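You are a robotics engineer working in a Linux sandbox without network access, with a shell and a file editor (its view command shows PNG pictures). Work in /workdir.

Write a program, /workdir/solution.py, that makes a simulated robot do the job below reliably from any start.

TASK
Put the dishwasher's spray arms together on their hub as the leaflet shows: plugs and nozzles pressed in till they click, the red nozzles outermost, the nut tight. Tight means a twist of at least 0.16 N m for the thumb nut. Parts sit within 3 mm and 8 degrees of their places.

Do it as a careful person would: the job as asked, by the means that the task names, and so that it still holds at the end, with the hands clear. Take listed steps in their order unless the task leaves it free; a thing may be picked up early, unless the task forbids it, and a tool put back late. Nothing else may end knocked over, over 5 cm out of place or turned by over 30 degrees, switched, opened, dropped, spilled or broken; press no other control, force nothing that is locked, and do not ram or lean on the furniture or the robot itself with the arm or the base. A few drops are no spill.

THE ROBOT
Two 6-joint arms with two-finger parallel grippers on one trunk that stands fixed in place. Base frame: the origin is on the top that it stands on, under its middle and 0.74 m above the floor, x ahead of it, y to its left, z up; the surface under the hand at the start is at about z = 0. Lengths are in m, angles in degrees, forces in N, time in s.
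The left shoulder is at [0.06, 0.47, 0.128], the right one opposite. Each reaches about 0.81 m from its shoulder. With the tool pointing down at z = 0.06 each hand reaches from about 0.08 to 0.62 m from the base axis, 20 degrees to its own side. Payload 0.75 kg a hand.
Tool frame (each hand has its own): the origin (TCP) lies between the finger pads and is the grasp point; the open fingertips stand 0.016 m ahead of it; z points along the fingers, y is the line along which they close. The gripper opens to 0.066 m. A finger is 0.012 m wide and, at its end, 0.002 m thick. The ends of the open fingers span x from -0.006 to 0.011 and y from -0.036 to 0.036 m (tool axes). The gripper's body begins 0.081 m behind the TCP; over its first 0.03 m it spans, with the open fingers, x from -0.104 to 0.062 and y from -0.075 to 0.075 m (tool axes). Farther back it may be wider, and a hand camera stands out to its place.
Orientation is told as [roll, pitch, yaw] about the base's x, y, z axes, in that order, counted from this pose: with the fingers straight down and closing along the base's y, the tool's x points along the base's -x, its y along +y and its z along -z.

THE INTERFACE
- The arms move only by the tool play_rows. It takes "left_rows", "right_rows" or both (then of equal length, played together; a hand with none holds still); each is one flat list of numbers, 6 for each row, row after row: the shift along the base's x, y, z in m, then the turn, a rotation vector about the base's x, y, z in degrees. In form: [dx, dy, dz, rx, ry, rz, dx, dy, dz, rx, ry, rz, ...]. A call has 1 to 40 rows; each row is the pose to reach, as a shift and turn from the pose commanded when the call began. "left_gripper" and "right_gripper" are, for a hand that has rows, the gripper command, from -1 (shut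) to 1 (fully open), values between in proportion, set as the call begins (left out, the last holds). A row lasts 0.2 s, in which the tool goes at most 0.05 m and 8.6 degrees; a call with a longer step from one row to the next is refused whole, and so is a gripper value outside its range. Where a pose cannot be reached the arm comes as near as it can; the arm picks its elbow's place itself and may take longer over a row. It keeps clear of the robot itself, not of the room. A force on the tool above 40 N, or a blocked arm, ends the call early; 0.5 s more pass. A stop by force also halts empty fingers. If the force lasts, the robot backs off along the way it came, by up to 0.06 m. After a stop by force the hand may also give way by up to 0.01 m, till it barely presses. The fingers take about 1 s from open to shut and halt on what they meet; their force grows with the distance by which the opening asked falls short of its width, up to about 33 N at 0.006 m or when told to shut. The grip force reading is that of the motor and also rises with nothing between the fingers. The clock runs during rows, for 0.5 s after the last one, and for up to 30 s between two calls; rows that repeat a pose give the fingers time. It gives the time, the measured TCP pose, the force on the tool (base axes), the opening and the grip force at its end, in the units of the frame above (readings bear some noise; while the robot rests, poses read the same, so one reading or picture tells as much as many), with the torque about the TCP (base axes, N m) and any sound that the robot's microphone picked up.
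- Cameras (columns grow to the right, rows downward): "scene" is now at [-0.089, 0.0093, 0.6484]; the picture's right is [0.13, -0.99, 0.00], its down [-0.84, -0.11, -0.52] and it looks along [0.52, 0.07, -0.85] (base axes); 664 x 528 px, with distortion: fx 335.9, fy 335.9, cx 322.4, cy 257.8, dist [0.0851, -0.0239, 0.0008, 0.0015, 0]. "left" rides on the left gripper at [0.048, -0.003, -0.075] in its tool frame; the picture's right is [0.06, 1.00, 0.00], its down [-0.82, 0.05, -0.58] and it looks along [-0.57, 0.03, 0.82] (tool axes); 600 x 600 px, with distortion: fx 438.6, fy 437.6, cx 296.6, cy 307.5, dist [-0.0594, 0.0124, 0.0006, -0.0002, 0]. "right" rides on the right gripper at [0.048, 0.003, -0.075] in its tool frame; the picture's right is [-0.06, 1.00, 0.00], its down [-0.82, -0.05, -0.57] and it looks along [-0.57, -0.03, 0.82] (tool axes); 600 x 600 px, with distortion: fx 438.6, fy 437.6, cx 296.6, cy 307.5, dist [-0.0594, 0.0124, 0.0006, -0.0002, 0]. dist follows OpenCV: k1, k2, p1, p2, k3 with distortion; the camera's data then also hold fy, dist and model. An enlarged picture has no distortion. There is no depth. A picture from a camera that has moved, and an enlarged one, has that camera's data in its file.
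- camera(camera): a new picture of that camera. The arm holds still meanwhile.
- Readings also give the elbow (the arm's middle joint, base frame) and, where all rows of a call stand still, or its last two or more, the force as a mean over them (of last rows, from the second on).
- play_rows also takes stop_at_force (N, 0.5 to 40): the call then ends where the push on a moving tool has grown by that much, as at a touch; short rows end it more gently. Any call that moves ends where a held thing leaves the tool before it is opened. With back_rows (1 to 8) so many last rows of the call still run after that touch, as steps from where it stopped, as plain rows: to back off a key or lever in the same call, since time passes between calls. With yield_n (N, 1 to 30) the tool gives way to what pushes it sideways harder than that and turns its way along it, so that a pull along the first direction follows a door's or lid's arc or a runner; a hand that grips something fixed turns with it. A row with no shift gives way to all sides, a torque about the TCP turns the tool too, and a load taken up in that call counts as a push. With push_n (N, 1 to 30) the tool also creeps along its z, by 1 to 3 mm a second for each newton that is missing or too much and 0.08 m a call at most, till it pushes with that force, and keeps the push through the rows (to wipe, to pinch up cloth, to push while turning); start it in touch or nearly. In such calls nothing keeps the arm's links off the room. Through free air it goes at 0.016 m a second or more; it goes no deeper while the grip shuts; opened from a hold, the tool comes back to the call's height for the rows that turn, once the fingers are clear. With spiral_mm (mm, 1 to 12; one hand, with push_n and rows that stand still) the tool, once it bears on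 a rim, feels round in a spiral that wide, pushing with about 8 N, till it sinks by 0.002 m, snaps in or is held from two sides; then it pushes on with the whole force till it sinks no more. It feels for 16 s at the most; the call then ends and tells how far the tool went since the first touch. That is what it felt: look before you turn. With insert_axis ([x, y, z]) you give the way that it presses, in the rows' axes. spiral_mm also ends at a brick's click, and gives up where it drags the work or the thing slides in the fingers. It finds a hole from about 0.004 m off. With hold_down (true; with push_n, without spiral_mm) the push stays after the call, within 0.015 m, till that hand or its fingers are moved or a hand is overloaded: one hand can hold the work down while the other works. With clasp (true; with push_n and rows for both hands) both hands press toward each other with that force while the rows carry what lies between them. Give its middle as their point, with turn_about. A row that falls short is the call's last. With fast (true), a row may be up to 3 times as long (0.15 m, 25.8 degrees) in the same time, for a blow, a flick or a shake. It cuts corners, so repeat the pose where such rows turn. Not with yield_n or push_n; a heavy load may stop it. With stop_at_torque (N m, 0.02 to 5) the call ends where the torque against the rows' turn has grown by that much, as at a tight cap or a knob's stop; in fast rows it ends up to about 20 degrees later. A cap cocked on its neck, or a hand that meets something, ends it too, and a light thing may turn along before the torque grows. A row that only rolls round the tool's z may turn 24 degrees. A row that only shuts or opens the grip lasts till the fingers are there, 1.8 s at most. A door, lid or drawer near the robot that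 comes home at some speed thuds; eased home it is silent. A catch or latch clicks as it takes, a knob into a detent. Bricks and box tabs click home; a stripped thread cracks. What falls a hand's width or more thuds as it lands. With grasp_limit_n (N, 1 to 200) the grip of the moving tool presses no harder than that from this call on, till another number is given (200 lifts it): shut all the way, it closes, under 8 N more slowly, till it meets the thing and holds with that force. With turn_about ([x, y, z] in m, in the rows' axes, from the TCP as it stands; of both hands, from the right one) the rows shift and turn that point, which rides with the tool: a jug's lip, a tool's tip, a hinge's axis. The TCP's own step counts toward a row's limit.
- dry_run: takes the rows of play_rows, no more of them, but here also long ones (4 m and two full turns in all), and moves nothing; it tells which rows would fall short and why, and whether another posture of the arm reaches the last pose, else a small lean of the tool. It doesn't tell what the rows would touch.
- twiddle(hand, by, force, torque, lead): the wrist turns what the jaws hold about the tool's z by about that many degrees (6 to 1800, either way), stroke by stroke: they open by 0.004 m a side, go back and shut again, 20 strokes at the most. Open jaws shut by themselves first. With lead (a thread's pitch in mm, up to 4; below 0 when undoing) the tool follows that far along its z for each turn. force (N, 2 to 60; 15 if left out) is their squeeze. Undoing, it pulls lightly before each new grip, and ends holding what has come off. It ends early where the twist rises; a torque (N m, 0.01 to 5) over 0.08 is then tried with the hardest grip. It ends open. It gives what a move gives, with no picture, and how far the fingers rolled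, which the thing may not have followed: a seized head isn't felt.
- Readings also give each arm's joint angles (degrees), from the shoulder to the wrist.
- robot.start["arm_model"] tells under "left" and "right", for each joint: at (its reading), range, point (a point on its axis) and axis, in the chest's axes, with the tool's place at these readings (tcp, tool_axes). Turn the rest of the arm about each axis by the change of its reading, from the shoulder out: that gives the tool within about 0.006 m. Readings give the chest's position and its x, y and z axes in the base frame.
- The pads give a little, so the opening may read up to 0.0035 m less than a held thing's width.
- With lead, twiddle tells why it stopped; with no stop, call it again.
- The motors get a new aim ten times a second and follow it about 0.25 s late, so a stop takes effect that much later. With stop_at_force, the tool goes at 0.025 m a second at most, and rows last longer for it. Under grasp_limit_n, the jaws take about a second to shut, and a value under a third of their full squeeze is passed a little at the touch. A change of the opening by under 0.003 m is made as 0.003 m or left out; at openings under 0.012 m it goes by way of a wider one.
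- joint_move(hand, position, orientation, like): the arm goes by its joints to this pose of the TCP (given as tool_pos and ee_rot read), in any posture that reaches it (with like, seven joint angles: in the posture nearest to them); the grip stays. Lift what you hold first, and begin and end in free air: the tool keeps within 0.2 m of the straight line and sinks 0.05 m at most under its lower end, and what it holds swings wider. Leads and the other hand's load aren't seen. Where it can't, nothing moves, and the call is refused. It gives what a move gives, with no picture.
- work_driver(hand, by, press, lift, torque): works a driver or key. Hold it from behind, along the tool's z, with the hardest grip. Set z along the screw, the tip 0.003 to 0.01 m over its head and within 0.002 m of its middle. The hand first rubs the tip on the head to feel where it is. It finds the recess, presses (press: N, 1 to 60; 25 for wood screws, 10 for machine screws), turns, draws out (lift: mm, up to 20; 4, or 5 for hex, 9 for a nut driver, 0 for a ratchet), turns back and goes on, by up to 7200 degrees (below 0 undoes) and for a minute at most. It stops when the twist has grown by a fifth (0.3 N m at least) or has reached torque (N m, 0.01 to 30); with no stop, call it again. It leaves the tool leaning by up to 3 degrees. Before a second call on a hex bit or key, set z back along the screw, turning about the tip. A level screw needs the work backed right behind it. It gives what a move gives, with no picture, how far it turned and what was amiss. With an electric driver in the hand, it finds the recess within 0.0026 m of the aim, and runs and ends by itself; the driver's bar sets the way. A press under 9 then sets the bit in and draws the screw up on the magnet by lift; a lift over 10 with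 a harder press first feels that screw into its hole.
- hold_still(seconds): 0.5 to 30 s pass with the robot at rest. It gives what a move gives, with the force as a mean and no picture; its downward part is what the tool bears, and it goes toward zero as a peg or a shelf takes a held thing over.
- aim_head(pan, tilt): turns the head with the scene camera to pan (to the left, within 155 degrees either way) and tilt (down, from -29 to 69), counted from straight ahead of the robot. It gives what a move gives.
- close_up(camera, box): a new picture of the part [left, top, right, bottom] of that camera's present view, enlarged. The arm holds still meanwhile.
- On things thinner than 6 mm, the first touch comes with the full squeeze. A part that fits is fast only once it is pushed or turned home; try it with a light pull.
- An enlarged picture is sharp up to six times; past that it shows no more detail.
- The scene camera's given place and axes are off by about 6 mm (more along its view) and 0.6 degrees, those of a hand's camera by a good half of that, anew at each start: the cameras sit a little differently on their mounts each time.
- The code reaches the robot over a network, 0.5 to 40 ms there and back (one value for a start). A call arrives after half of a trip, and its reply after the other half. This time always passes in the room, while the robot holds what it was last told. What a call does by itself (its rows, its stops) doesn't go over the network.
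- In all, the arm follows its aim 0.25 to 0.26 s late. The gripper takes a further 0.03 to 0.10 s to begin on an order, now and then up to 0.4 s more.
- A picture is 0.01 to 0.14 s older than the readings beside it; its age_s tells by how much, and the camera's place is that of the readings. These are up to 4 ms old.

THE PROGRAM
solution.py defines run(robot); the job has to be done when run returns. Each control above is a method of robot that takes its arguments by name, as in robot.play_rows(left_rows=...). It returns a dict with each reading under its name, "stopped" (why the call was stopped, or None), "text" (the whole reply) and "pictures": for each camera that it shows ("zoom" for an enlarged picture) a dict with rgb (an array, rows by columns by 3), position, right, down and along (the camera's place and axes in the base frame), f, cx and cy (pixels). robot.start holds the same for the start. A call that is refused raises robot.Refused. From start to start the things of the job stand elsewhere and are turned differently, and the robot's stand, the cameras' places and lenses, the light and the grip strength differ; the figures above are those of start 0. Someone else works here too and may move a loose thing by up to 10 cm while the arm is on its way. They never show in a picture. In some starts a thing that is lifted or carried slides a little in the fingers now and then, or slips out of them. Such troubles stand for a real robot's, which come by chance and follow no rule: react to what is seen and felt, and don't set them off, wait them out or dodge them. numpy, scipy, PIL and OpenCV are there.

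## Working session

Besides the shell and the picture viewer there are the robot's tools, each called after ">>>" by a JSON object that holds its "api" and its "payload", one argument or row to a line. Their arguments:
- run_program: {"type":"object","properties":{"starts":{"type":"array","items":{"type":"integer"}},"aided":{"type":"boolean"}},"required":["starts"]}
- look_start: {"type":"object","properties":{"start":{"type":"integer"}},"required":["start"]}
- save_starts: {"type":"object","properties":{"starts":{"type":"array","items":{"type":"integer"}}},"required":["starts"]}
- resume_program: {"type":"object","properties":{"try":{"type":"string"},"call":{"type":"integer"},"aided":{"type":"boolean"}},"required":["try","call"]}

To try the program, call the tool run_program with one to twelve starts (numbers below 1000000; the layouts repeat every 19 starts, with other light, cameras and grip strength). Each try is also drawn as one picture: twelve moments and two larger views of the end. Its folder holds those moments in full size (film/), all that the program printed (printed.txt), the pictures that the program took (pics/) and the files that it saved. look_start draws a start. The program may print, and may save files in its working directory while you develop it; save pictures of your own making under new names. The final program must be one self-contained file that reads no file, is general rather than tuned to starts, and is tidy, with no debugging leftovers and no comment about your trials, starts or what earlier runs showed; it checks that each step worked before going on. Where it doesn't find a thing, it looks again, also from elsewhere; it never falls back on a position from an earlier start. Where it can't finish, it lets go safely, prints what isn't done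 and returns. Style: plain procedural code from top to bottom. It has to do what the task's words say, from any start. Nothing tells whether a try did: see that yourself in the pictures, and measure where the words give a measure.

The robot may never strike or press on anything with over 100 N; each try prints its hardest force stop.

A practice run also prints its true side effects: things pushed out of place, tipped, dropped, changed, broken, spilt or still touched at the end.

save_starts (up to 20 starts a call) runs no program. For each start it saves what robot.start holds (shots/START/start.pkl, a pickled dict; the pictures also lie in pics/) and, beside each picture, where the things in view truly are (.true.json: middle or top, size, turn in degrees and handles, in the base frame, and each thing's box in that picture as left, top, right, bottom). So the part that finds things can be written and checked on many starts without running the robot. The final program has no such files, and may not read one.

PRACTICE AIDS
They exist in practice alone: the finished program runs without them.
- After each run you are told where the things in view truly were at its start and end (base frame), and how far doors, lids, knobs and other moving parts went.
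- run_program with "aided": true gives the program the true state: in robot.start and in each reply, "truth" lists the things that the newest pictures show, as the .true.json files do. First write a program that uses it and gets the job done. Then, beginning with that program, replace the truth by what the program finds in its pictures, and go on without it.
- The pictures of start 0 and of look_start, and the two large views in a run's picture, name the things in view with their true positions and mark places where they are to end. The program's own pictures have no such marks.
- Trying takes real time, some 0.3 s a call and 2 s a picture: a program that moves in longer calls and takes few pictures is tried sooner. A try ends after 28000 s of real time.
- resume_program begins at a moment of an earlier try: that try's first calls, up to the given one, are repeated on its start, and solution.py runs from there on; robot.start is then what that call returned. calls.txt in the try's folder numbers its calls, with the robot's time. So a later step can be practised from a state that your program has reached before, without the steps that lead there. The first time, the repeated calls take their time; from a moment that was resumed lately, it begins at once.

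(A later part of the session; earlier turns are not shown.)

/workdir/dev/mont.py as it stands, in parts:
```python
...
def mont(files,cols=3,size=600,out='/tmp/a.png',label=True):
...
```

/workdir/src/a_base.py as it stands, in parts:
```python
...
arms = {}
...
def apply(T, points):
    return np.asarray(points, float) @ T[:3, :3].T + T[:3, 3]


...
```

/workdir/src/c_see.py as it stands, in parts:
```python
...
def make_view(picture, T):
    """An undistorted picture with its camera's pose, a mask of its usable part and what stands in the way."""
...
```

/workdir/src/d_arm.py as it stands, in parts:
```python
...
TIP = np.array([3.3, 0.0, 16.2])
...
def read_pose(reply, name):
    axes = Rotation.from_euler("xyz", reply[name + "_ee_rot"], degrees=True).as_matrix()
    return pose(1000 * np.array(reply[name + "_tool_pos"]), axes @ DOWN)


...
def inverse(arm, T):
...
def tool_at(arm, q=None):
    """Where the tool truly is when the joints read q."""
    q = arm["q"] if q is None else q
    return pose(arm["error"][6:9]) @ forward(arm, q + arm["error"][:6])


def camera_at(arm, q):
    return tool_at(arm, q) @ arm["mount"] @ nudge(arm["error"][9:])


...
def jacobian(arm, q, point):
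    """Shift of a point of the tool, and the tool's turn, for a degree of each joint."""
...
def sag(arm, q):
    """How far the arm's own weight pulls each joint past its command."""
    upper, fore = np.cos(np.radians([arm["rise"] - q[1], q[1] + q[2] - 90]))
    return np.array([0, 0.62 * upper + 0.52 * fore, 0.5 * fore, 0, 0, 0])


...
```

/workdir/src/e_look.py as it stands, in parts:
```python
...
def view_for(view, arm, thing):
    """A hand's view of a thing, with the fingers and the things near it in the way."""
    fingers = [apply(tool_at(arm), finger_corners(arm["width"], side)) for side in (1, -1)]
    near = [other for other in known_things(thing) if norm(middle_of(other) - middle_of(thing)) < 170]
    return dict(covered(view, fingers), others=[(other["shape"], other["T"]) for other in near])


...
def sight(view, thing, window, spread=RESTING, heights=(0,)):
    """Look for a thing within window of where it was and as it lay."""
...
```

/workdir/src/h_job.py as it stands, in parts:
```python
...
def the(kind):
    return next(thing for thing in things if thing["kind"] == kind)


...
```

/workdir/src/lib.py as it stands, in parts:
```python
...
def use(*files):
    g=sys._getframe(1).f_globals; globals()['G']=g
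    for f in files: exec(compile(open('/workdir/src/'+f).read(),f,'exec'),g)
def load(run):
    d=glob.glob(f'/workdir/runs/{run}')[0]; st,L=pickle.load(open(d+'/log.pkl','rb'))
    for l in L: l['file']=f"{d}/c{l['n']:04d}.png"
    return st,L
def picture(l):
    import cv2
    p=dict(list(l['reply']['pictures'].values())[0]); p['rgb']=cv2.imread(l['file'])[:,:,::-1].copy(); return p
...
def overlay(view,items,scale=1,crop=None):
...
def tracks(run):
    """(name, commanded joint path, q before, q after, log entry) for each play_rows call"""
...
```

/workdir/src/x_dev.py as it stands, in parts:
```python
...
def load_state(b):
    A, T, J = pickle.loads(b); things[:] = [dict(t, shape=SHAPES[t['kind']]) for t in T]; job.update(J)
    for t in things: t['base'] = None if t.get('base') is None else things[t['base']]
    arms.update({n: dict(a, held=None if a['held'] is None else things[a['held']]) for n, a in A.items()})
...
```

View /tmp/a.png

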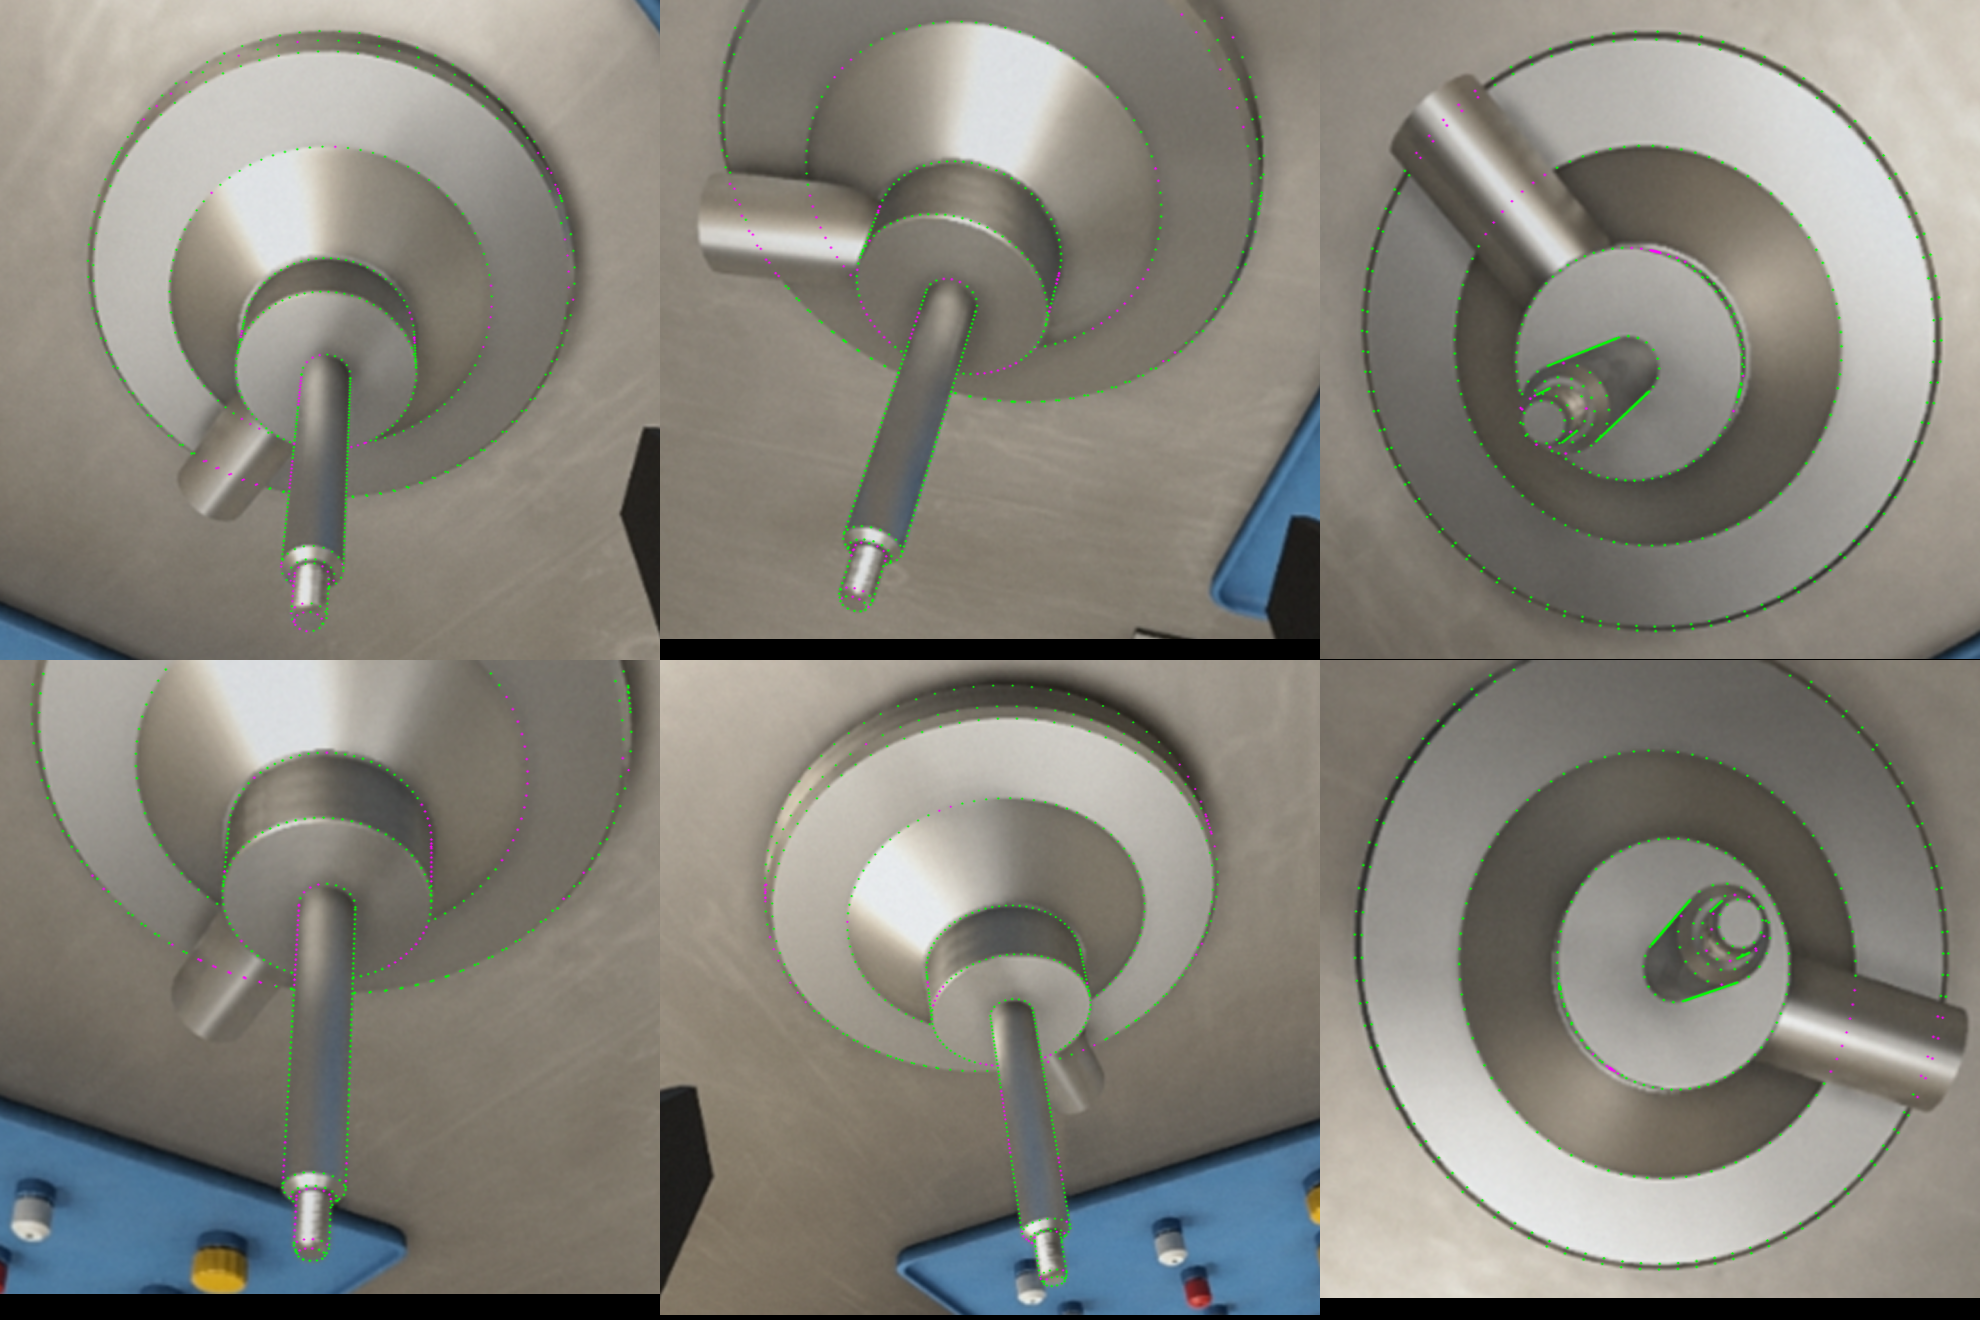

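```bash
cd /workdir; cat > /tmp/t.py <<'E'
import sys; sys.path.insert(0,'/workdir/src')
from lib import *
use('a_base.py','b_shapes.py','c_see.py','d_arm.py','e_look.py','f_plan.py','g_hands.py','h_job.py','x_dev.py')
ims=[]
for run,ns in (('013_start0',(11,13,83)),('013_start8',(36,50,67))):
    st,L=load(run)
    for n in ns:
        l=L[n-1]; load_state(l['state']); arm=arms[l['kw']['camera']]
        v=make_view(picture(l),camera_at(arm,arm['q'])); hub=the('hub')
        vv=view_for(v,arm,hub)
        if n<60: m=sight(vv,hub,50,[10,10,10,3,3,3],range(-32,33,8))
        else: m=sight(vv,hub,15)
        print(run,n,arm['name'],m['share'],m.get('count'),m['score'],(m.get('T',hub['T'])-hub['T'])[:3,3], arm['error'])
        ims.append(overlay(vv,[(hub['shape'],m.get('T',hub['T']))]))
mont(ims,3,600)
E
python3 /tmp/t.py
```

```text
013_start0 11 left 0.8525121555915721 526 0.2985806167125702 [4.75 2.76 2.98] [0. 0. 0. 0. 0. 0. 0. 0. 0. 0. 0. 0. 0. 0. 0.]
013_start0 13 left 0.0 None 0.0 [0. 0. 0.] [-0.03 -0.19  0.    1.79 -0.77  0.3  -2.57  4.14 -0.29  2.92 -1.88  6.32 -0.06  0.51  0.22]
013_start0 83 left 0.0 None 0.0 [0. 0. 0.] [-0.02 -0.2  -0.01  1.79 -0.8   0.29 -2.71  4.19 -0.27  2.91 -1.89  6.32 -0.07  0.52  0.22]
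013_start8 36 right 0.0 None 0.0 [0. 0. 0.] [-0.35 -0.11  0.6   1.26 -0.   -3.85 -1.27  2.49  1.45 -0.44 -1.69 -3.48  0.16 -0.2   0.18]
013_start8 50 right 0.0 None 0.0 [0. 0. 0.] [-0.11  0.05  0.51  1.12 -0.09 -3.59 -1.53 -0.42  1.79 -0.36 -1.7  -3.51  0.16 -0.26  0.15]
013_start8 67 right 0.9131578947368421 347 0.40490151455527856 [-0.09 -0.01 -0.21] [-0.12 -0.17  0.56  1.11  0.07 -3.71 -1.19  0.05  0.58 -0.37 -1.63 -3.54  0.22 -0.25  0.16]
```

View /tmp/a.png

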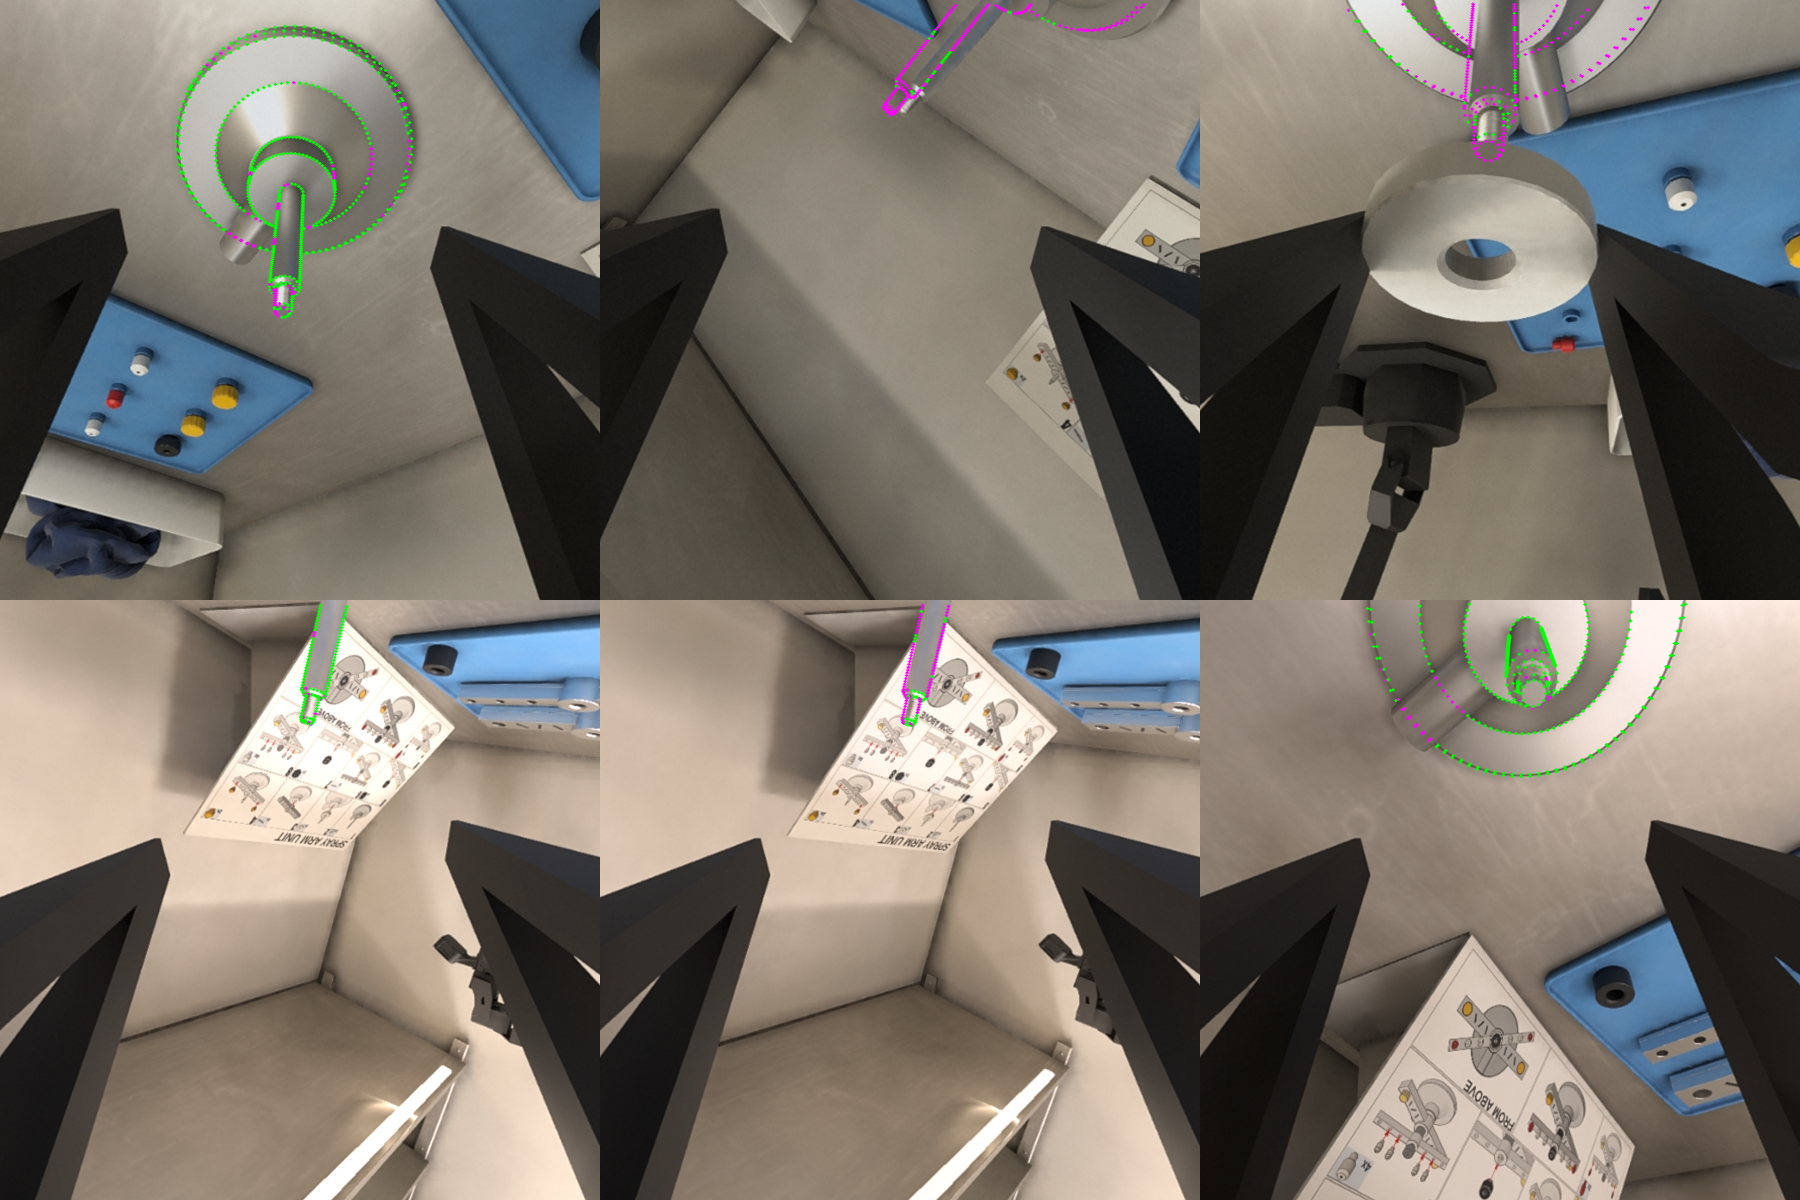

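```bash
cd /workdir; cat > /tmp/t.py <<'E'
import sys; sys.path.insert(0,'/workdir/src')
from lib import *
use('a_base.py','b_shapes.py','c_see.py','d_arm.py','e_look.py','f_plan.py','g_hands.py','h_job.py','x_dev.py')
st,L=load('013_start8')
load_state(L[66]['state']); arm=arms['right']; hub=the('hub'); print(hub['T'])
for l in L[65:69]:
    r=l['reply']
    if 'right_tool_pos' in r:
        q=inverse(arm,read_pose(r,'right')); T=tool_at(arm,q); print(l['n'],l['call'],len(l['kw'].get('right_rows',[]))//6,q,apply(T,TIP),T[:3,2],r['right_width'],r['right_contact_force'])
        print(r['text'][:600])
print([t for t in L[66]['reply'].get('truth',[]) if 'hub' in t['name']])
E
python3 /tmp/t.py; ls runs/013_start8/film
```

```text
[[   1.      0.      0.    386.36]
 [  -0.      1.      0.   -121.61]
 [   0.      0.      1.      0.  ]
 [   0.      0.      0.      1.  ]]
66 play_rows 17 [-47.13  28.6   56.36  -0.21  90.55  19.51] [ 405.61 -101.22  172.81] [ 0.06  0.04 -1.  ] 0.066 [5.3, 6.1, 2.9]
t: 114.7
left_tool_pos: [0.3404, 0.4649, 0.2565]
left_ee_rot: [-2.8, -0.9, 2.1]
left_contact_force: [-2.2, -0.3, -0.2]
left_wrist_torque: [0.04, -0.01, -0.01]
left_width: 0.066
left_grip_force: 0.1
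left_joint angles: [-1.0, -15.4, 0.0, 101.0, 2.8, 93.4, 1.3]
left_elbow: [0.0379, 0.4699, 0.4328]
right_tool_pos: [0.4067, -0.0955, 0.1902]
right_ee_rot: [-1.3, -4.3, 66.7]
right_contact_force: [5.3, 6.1, 2.9]
right_wrist_torque: [-0.23, 0.06, -0.04]
right_width: 0.066
right_grip_force: 0.0
right_joint angles: [47.1, 28.7, 0.0, 56.3, 0.1, 90.7, -19.5]
right_elbow: [0.1931, -0.3259, 0.3631]
right joi
68 play_rows 9 [-47.32  31.31  75.36   0.45  69.28  18.58] [ 403.97 -103.68   50.9 ] [ 0.06  0.03 -1.  ] 0.04 [7.5, 8.4, -1.4]
t: 117.2
left_tool_pos: [0.3404, 0.4649, 0.2565]
left_ee_rot: [-2.8, -0.9, 2.1]
left_contact_force: [-0.7, 0.5, -0.6]
left_wrist_torque: [0.06, -0.03, 0.01]
left_width: 0.066
left_grip_force: 0.0
left_joint angles: [-1.0, -15.4, 0.0, 101.0, 2.8, 93.4, 1.3]
left_elbow: [0.0379, 0.4699, 0.4328]
right_tool_pos: [0.4057, -0.0974, 0.0681]
right_ee_rot: [-1.7, -3.7, 66.1]
right_contact_force: [7.5, 8.4, -1.4]
right_wrist_torque: [-0.27, 0.1, 0.02]
right_width: 0.04
right_grip_force: 0.0
right_joint angles: [47.3, 31.4, 0.0, 75.3, -0.5, 69.4, -18.6]
right_elbow: [0.2001, -0.3179, 0.3531]
right joints
69 play_rows 1 [-47.8   31.2   75.7    0.11  68.96  18.21] [ 399.63 -100.3    50.16] [ 0.06  0.03 -1.  ] 0.0008 [4.7, 7.5, 0.4]
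t: 118.3
left_tool_pos: [0.3404, 0.4649, 0.2565]
left_ee_rot: [-2.9, -0.9, 2.1]
left_contact_force: [-0.3, -0.1, -0.1]
left_mean force: [-0.73, 0.23, -0.56]
left_wrist_torque: [0.06, 0.03, -0.01]
left_width: 0.066
left_grip_force: 0.0
left_joint angles: [-1.0, -15.4, 0.0, 101.0, 2.8, 93.4, 1.3]
left_elbow: [0.0379, 0.4699, 0.4328]
right_tool_pos: [0.4014, -0.0941, 0.0674]
right_ee_rot: [-1.4, -3.9, 66.1]
right_contact_force: [4.7, 7.5, 0.4]
right_mean force: [6.54, 8.83, -0.72]
right_wrist_torque: [-0.48, 0.31, 0.01]
right_width: 0.0008
right_grip_force: 33.0
right_joint angles: [47.8, 31.2, 0
[{'name': 'spray arm hub', 'centre': [0.389, -0.119, 0.073], 'size': [0.15, 0.15, 0.145], 'yaw': -83.0, 'tilt': 0, 'foot_top_z': [0.0, 0.145]}]
00_0s.png
01_5s.png
02_20s.png
03_34s.png
04_47s.png
05_58s.png
06_62s.png
07_76s.png
08_87s.png
09_95s.png
10_107s.png
11_118s.png
```

View /workdir/runs/013_start8/film.png

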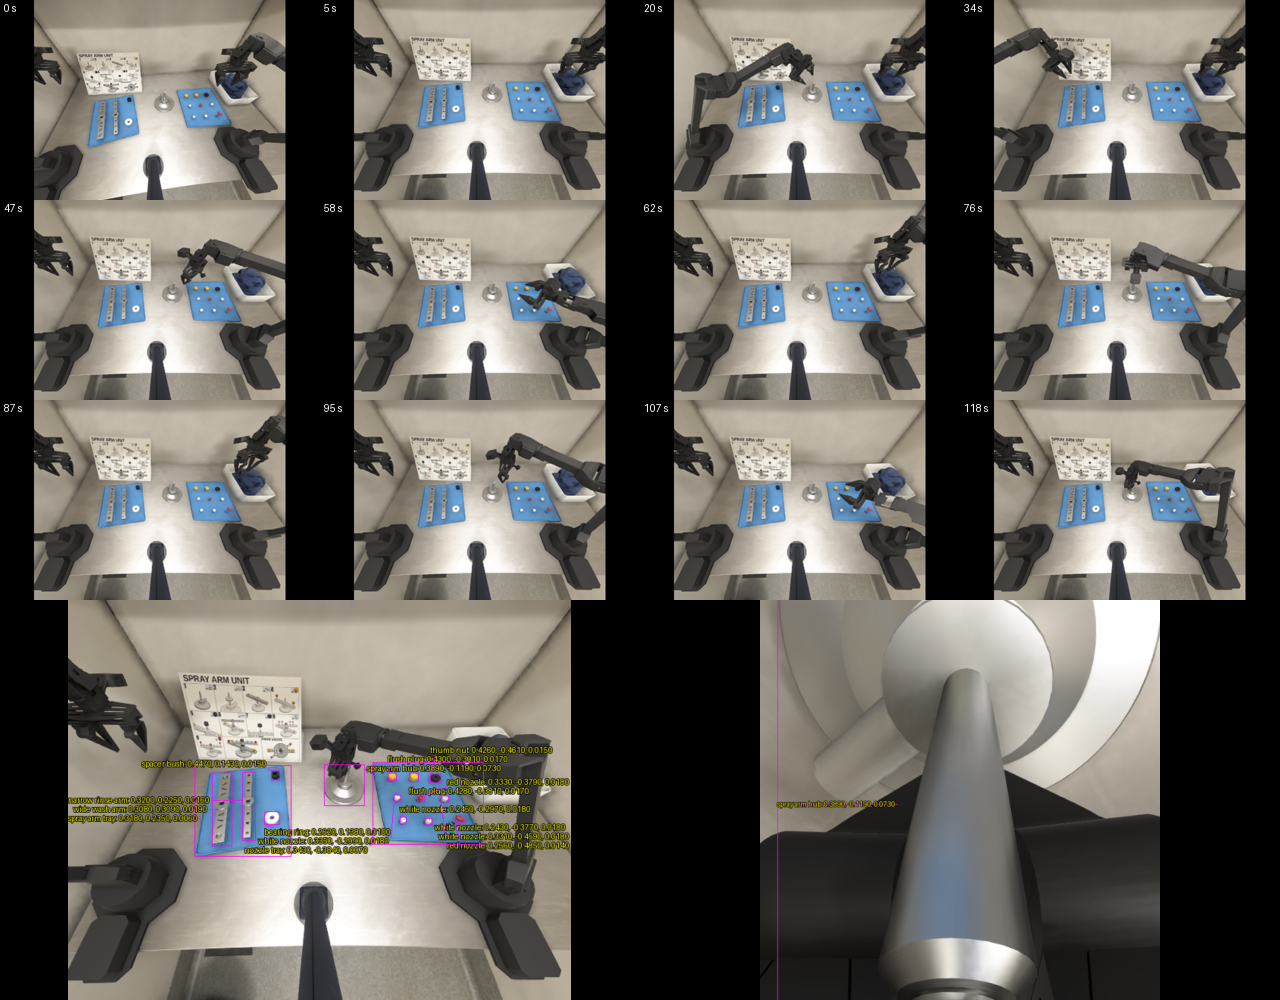

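```bash
cd /workdir; cat > /tmp/t.py <<'E'
import sys; sys.path.insert(0,'/workdir/src')
from lib import *
use('a_base.py','b_shapes.py','c_see.py','d_arm.py','e_look.py','f_plan.py','g_hands.py','h_job.py','x_dev.py')
for n,Q,q0,q1,l,A in tracks('013_start8'):
    if n=='right': print(l['n'],len(Q),'cmd',Q[-1],'got',q1, [x for x in l['reply']['text'].split('\n') if not x.startswith(('left','right','t:','chest','head'))])
E
python3 /tmp/t.py; diff runs/013_start8/solution.py solution.py
```

```text
5 6 cmd [  0.18 -16.02 101.61   0.    94.2    0.25] got [  0.33 -15.97 101.79   0.    94.68   0.43] []
29 12 cmd [-47.14   1.51  89.79  -0.24  77.18   0.01] got [-47.02   1.51  90.87  -0.18  77.52  -0.07] []
31 12 cmd [-22.97  -6.13 103.77 -30.19  66.54  88.52] got [-23.16  -5.15 104.25 -29.78  66.51  88.49] []
33 12 cmd [-52.56  13.58  73.36  14.74  83.08 103.96] got [-52.51  13.69  74.54  14.49  82.72 103.56] []
35 21 cmd [-43.41 -53.45 165.21  12.84 -13.51  -9.69] got [-46.02 -45.04 155.22 -41.68  -0.09  62.58] []
38 18 cmd [  1.26 -15.64 100.18  -1.25  94.38   3.93] got [ -3.29  -4.81  90.23  -0.88 104.57  18.24] []
43 13 cmd [-46.16   0.85  91.36  -1.57  76.71   3.88] got [-46.67  14.06  74.07  -0.65  92.67  21.6 ] []
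45 12 cmd [-22.18  -6.02 103.75 -31.12  66.43  88.66] got [-29.72   1.03  93.92 -16.5   69.06  93.35] []
47 12 cmd [-52.96  13.29  73.59  14.9   83.   102.88] got [-56.71  18.39  69.51  25.75  82.14 115.94] []
49 25 cmd [-44.49 -53.26 165.53   6.83 -13.72  -4.28] got [-46.79 -45.38 155.06  52.84   1.29 -32.34] []
52 18 cmd [  0.57 -15.98 100.38  -1.37  94.47   3.5 ] got [ -3.85  -5.35  90.81  -1.26 104.52  17.9 ] []
57 13 cmd [-46.67   1.02  90.92  -1.14  76.88   3.64] got [-46.95  14.31  73.15  -0.3   93.4   21.33] []
59 12 cmd [-22.14  -5.86 103.7  -31.06  66.4   88.54] got [-29.67   1.45  93.66 -16.53  69.14  93.14] []
61 12 cmd [-52.92  13.16  73.57  14.83  82.97 102.9 ] got [-56.72  18.11  69.67  25.54  82.29 115.93] []
63 24 cmd [-44.38 -53.56 165.4    7.62 -13.21  -4.86] got [-46.19 -45.16 155.09  51.08   0.56 -30.34] []
65 18 cmd [  0.68 -15.96 100.13  -1.37  94.53   3.72] got [ -3.86  -5.12  90.16  -1.1  104.87  17.72] []
66 18 cmd [-47.03  12.92  80.29  -0.57  70.26   1.28] got [-47.13  28.6   56.36  -0.21  90.55  19.51] []
68 10 cmd [-46.99  18.08  95.38   0.23  49.53  -0.07] got [-47.32  31.31  75.36   0.45  69.28  18.58] []
69 2 cmd [-46.99  18.08  95.38   0.23  49.53  -0.07] got [-47.8   31.2   75.7    0.11  68.96  18.21] []
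```

```bash
cd /workdir; cat > /tmp/t.py <<'E'
import sys; sys.path.insert(0,'/workdir/src')
from lib import *
use('a_base.py','b_shapes.py','c_see.py','d_arm.py','e_look.py','f_plan.py','g_hands.py','h_job.py','x_dev.py')
for n,Q,q0,q1,l,A in tracks('013_start0'):
    if n=='left' and l['n']>53: print(l['n'],len(Q),'q',q1,'dcmd',Q[-1]-Q[0],'dq',q1-q0,'q-cmd-sag',q1-Q[-1]-sag(A,q1))
E
python3 /tmp/t.py
```

```text
54 17 q [57.82  6.13 90.87 -9.35 70.96 29.36] dcmd [ 57.3   21.28  -9.02  -8.16 -24.55  29.27] dq [ 56.98  21.49  -9.78  -7.85 -24.16  28.86] q-cmd-sag [-0.14 -0.34 -0.64  0.23  0.31 -0.15]
56 8 q [ 57.7   14.34 103.16 -11.34  51.08  33.09] dcmd [ -0.13   8.19  12.37  -2.18 -20.     3.76] dq [ -0.11   8.21  12.29  -1.99 -19.89   3.74] q-cmd-sag [-0.12 -0.36 -0.66  0.42  0.42 -0.17]
57 2 q [ 57.71  14.41 103.35 -11.43  50.85  33.39] dcmd [0. 0. 0. 0. 0. 0.] dq [ 0.    0.07  0.19 -0.09 -0.22  0.29] q-cmd-sag [-0.12 -0.28 -0.47  0.33  0.2   0.12]
58 6 q [ 59.18  16.5  100.68 -10.09  52.09  35.51] dcmd [ 5.37  1.83 -3.98  3.26  0.58  3.24] dq [ 1.47  2.09 -2.67  1.34  1.24  2.12] q-cmd-sag [-4.03 -0.04  0.83 -1.59  0.87 -1.  ]
59 6 q [62.02 18.26 98.04 -9.55 52.77 38.41] dcmd [ 3.24  1.95 -3.13  0.44  1.13  2.64] dq [ 2.85  1.75 -2.64  0.54  0.68  2.9 ] q-cmd-sag [-4.41 -0.26  1.32 -1.49  0.41 -0.74]
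60 6 q [65.03 20.62 94.26 -9.86 54.77 40.84] dcmd [ 2.28  2.12 -3.37 -0.66  1.6   2.38] dq [ 3.01  2.36 -3.78 -0.31  2.    2.43] q-cmd-sag [-3.68 -0.04  0.9  -1.14  0.81 -0.68]
61 5 q [ 66.89  22.63  91.09 -11.29  56.58  43.19] dcmd [ 1.4   2.29 -3.62 -1.61  2.09  2.12] dq [ 1.86  2.01 -3.17 -1.43  1.81  2.35] q-cmd-sag [-3.21 -0.35  1.34 -0.96  0.53 -0.46]
62 6 q [ 68.62  25.36  86.56 -11.38  58.8   45.  ] dcmd [ 2.42  2.45 -4.08  0.11  1.77  1.95] dq [ 1.73  2.73 -4.53 -0.08  2.22  1.81] q-cmd-sag [-3.91 -0.09  0.89 -1.16  0.98 -0.59]
63 6 q [ 70.73  27.93  82.33 -11.1   60.25  46.72] dcmd [ 2.58  2.63 -4.5   0.57  1.82  1.75] dq [ 2.11  2.57 -4.23  0.28  1.45  1.72] q-cmd-sag [-4.39 -0.17  1.16 -1.45  0.62 -0.62]
64 3 q [ 71.13  27.97  82.19 -10.94  60.06  46.63] dcmd [-4.38 -0.16  1.22 -1.49  0.44 -0.65] dq [ 0.4   0.04 -0.14  0.16 -0.19 -0.09] q-cmd-sag [ 0.39  0.02 -0.2   0.21 -0.01 -0.06]
65 2 q [ 71.04  27.98  82.16 -10.87  60.17  46.7 ] dcmd [0. 0. 0. 0. 0. 0.] dq [-0.09  0.   -0.02  0.07  0.11  0.07] q-cmd-sag [ 0.3   0.03 -0.23  0.27  0.1   0.01]
66 7 q [71.15 24.5  63.02 -9.22 83.01 42.76] dcmd [  0.31  -3.73 -19.95   1.84  23.25  -3.8 ] dq [  0.11  -3.48 -19.15   1.66  22.84  -3.94] q-cmd-sag [ 0.1   0.27  0.55  0.08 -0.31 -0.13]
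68 22 q [  0.8  -15.4  101.12  -1.59  95.4    0.65] dcmd [-70.27 -39.68  39.26   7.75  12.19 -42.35] dq [-70.34 -39.9   38.1    7.63  12.39 -42.11] q-cmd-sag [ 0.03  0.46 -0.61 -0.05 -0.1   0.12]
69 23 q [ 25.41 -13.49 137.33  27.19  56.1  -96.34] dcmd [ 24.88   3.07  36.02  29.14 -39.66 -97.03] dq [ 24.61   1.91  36.22  28.78 -39.3  -96.99] q-cmd-sag [-0.24 -0.63 -0.33 -0.4   0.25  0.16]
71 5 q [  25.57   -6.47  138.7    31.24   48.77 -102.  ] dcmd [-0.09  6.75  1.62  4.28 -7.41 -6.25] dq [ 0.16  7.02  1.36  4.05 -7.33 -5.66] q-cmd-sag [ 0.01 -0.39 -0.55 -0.64  0.33  0.75]
73 2 q [  25.61   -6.45  138.86   31.53   48.36 -102.32] dcmd [0. 0. 0. 0. 0. 0.] dq [ 0.04  0.02  0.17  0.29 -0.41 -0.32] q-cmd-sag [ 0.05 -0.37 -0.38 -0.34 -0.08  0.43]
74 4 q [  25.58   -5.56  139.8    32.71   46.79 -105.05] dcmd [-0.32  0.97  1.07  1.36 -1.84 -2.56] dq [-0.03  0.89  0.94  1.18 -1.57 -2.73] q-cmd-sag [ 0.34 -0.45 -0.5  -0.53  0.19  0.26]
75 3 q [  25.13   -5.64  139.87   32.39   46.89 -104.23] dcmd [-0.36 -0.36 -0.57 -0.84  0.48  0.93] dq [-0.45 -0.08  0.07 -0.32  0.1   0.82] q-cmd-sag [ 0.25 -0.16  0.14 -0.01 -0.19  0.16]
76 3 q [  25.12   -5.61  139.85   33.3    46.7  -104.77] dcmd [ 0.09 -0.08  0.07  1.21 -0.25 -0.71] dq [-0.01  0.03 -0.02  0.92 -0.18 -0.54] q-cmd-sag [ 0.15 -0.06  0.05 -0.31 -0.12  0.32]
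77 3 q [  24.96   -5.62  139.86   32.19   47.07 -104.62] dcmd [-0.01  0.03 -0.02 -1.26  0.24  0.17] dq [-0.16 -0.01  0.02 -1.12  0.36  0.15] q-cmd-sag [-0.01 -0.09  0.08 -0.16  0.    0.31]
78 3 q [  24.9    -5.64  139.84   33.67   46.82 -104.57] dcmd [-0.16 -0.01  0.02  1.61 -0.5   0.15] dq [-0.06 -0.03 -0.02  1.49 -0.25  0.05] q-cmd-sag [ 0.09 -0.11  0.04 -0.28  0.26  0.2 ]
79 6 q [  25.05   -2.71  141.23   35.21   43.32 -108.17] dcmd [ 0.31  3.29  1.57  1.32 -3.06 -3.35] dq [ 0.15  2.94  1.39  1.54 -3.5  -3.6 ] q-cmd-sag [-0.07 -0.46 -0.11 -0.07 -0.18 -0.04]
80 2 q [  25.07   -2.72  141.29   35.11   43.22 -107.82] dcmd [0. 0. 0. 0. 0. 0.] dq [ 0.02 -0.01  0.06 -0.1  -0.1   0.35] q-cmd-sag [-0.05 -0.47 -0.06 -0.17 -0.28  0.31]
81 6 q [  24.9    -7.76  138.98   30.76   49.24 -101.81] dcmd [-0.2  -5.83 -2.99 -4.47  5.91  6.2 ] dq [-0.17 -5.04 -2.31 -4.35  6.02  6.01] q-cmd-sag [-0.01  0.32  0.58 -0.05 -0.16  0.12]
82 20 q [ 62.24  17.35  77.31  14.93  69.6  -46.23] dcmd [ 37.33  25.54 -60.68 -15.34  19.96  55.06] dq [ 37.34  25.11 -61.67 -15.83  20.36  55.58] q-cmd-sag [-0.01 -0.49 -0.53 -0.55  0.24  0.64]
```

```bash
cd /workdir; cat > /tmp/t.py <<'E'
import sys; sys.path.insert(0,'/workdir/src')
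from lib import *
use('a_base.py','b_shapes.py','c_see.py','d_arm.py','e_look.py','f_plan.py','g_hands.py','h_job.py','x_dev.py')
import glob
D=[]
for run in sorted(glob.glob('/workdir/runs/01*')):
    run=os.path.basename(run)
    try: tr=tracks(run)
    except Exception as e: print(run,e); continue
    for n,Q,q0,q1,l,A in tr:
        if np.abs(q1-Q[-1]).max()>2.5 or l['reply']['stopped'] or len(Q)<4: continue
        if run=='013_start0' and 56<l['n']<66: continue
        A=dict(A,error=np.zeros(15))
        d=Q[-1]-Q[-4]; mono=(np.sign(Q[-1]-Q[-2])==np.sign(d))&(np.sign(Q[-2]-Q[-3])==np.sign(d))&(np.abs(d)>1.5)
        J0=jacobian(A,q1,np.zeros(3))[2]; Jz=jacobian(A,q1,np.array([0,0,100.]))[2]-J0; Jx=jacobian(A,q1,np.array([100.,0,0]))[2]-J0
        up,fo=np.cos(np.radians([A['rise']-q1[1],q1[1]+q1[2]-90]))
        D.append(dict(key=run+n,y=q1-Q[-1],s=np.sign(d),ok=mono,J0=J0,Jz=Jz,Jx=Jx,up=up,fo=fo,v=(Q[-1]-Q[-2]),v2=Q[-2]-Q[-3],q=q1))
pickle.dump(D,open('/tmp/D.pkl','wb'))
keys=sorted({d['key'] for d in D}); print(len(D),keys)
for j in range(6):
    E=[d for d in D if d['ok'][j]]; y=np.array([d['y'][j] for d in E])
    fr=np.array([[-d['s'][j]*(d['key']==k) for k in keys] for d in E])
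    for label,cols in (('none',lambda d:[]),('old',lambda d:[d['up'],d['fo']]),('grav',lambda d:[d['up'],d['fo'],d['Jz'][j],d['Jx'][j]]),('grav+v',lambda d:[d['up'],d['fo'],d['Jz'][j],d['Jx'][j],np.clip(d['v'][j],-1,1)])):
        X=np.c_[np.array([cols(d) for d in E]).reshape(len(E),-1),fr]; c=np.linalg.solve(X.T@X+1e-3*np.eye(X.shape[1]),X.T@y); r=y-X@c
        print(j,label,len(E),'sd',r.std().round(3),c[:-len(keys)].round(3), 'fr',c[-len(keys):] if label=='grav' else '')
E
python3 /tmp/t.py
```

```text
010_start0 'left'
010_start12 'left'
010_start14 'left'
010_start8 'left'
011_start0 list index out of range
208 ['012_start0left', '012_start0right', '012_start13left', '012_start13right', '012_start6left', '012_start6right', '013_start0left', '013_start0right', '013_start8left', '013_start8right']
0 none 90 sd 0.127 [] fr 
0 old 90 sd 0.127 [-0.04  0.02] fr 
0 grav 90 sd 0.127 [-0.04  0.02 -0.    0.  ] fr [0.15 0.17 0.14 0.07 0.12 0.26 0.17 0.16 0.18 0.06]
0 grav+v 90 sd 0.126 [-0.03  0.01 -0.    0.   -0.03] fr 
1 none 167 sd 0.392 [] fr 
1 old 167 sd 0.209 [0.65 0.56] fr 
1 grav 167 sd 0.201 [ 0.68  0.48 -0.15  0.03] fr [0.38 0.59 0.56 0.58 0.73 0.32 0.4  0.7  0.72 0.6 ]
1 grav+v 167 sd 0.2 [ 0.69  0.48 -0.14  0.02  0.1 ] fr 
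2 none 181 sd 0.383 [] fr 
2 old 181 sd 0.293 [0.08 0.5 ] fr 
2 grav 181 sd 0.291 [ 0.09  0.47 -0.09  0.  ] fr [0.44 0.37 0.47 0.59 0.86 0.55 0.6  0.5  0.52 0.41]
2 grav+v 181 sd 0.291 [ 0.07  0.47 -0.08  0.01 -0.09] fr 
3 none 77 sd 0.223 [] fr 
3 old 77 sd 0.216 [-0.17  0.  ] fr 
3 grav 77 sd 0.166 [-0.03 -0.01 -0.42  0.  ] fr [ 0.1   0.17  0.13  0.02 -0.06  0.08  0.26  0.08  0.05  0.07]
3 grav+v 77 sd 0.166 [-0.03 -0.   -0.4   0.01 -0.06] fr 
4 none 180 sd 0.271 [] fr 
4 old 180 sd 0.267 [-0.16  0.05] fr 
4 grav 180 sd 0.265 [-0.16  0.08 -0.   -0.03] fr [0.17 0.27 0.31 0.3  0.41 0.38 0.22 0.26 0.16 0.39]
4 grav+v 180 sd 0.263 [-0.12  0.07 -0.01 -0.05 -0.14] fr 
5 none 83 sd 0.22 [] fr 
5 old 83 sd 0.219 [0.05 0.04] fr 
5 grav 83 sd 0.219 [ 0.06  0.03 -0.    0.03] fr [0.16 0.11 0.22 0.14 0.33 0.49 0.22 0.23 0.21 0.13]
5 grav+v 83 sd 0.219 [ 0.05  0.03 -0.    0.03 -0.06] fr 
```

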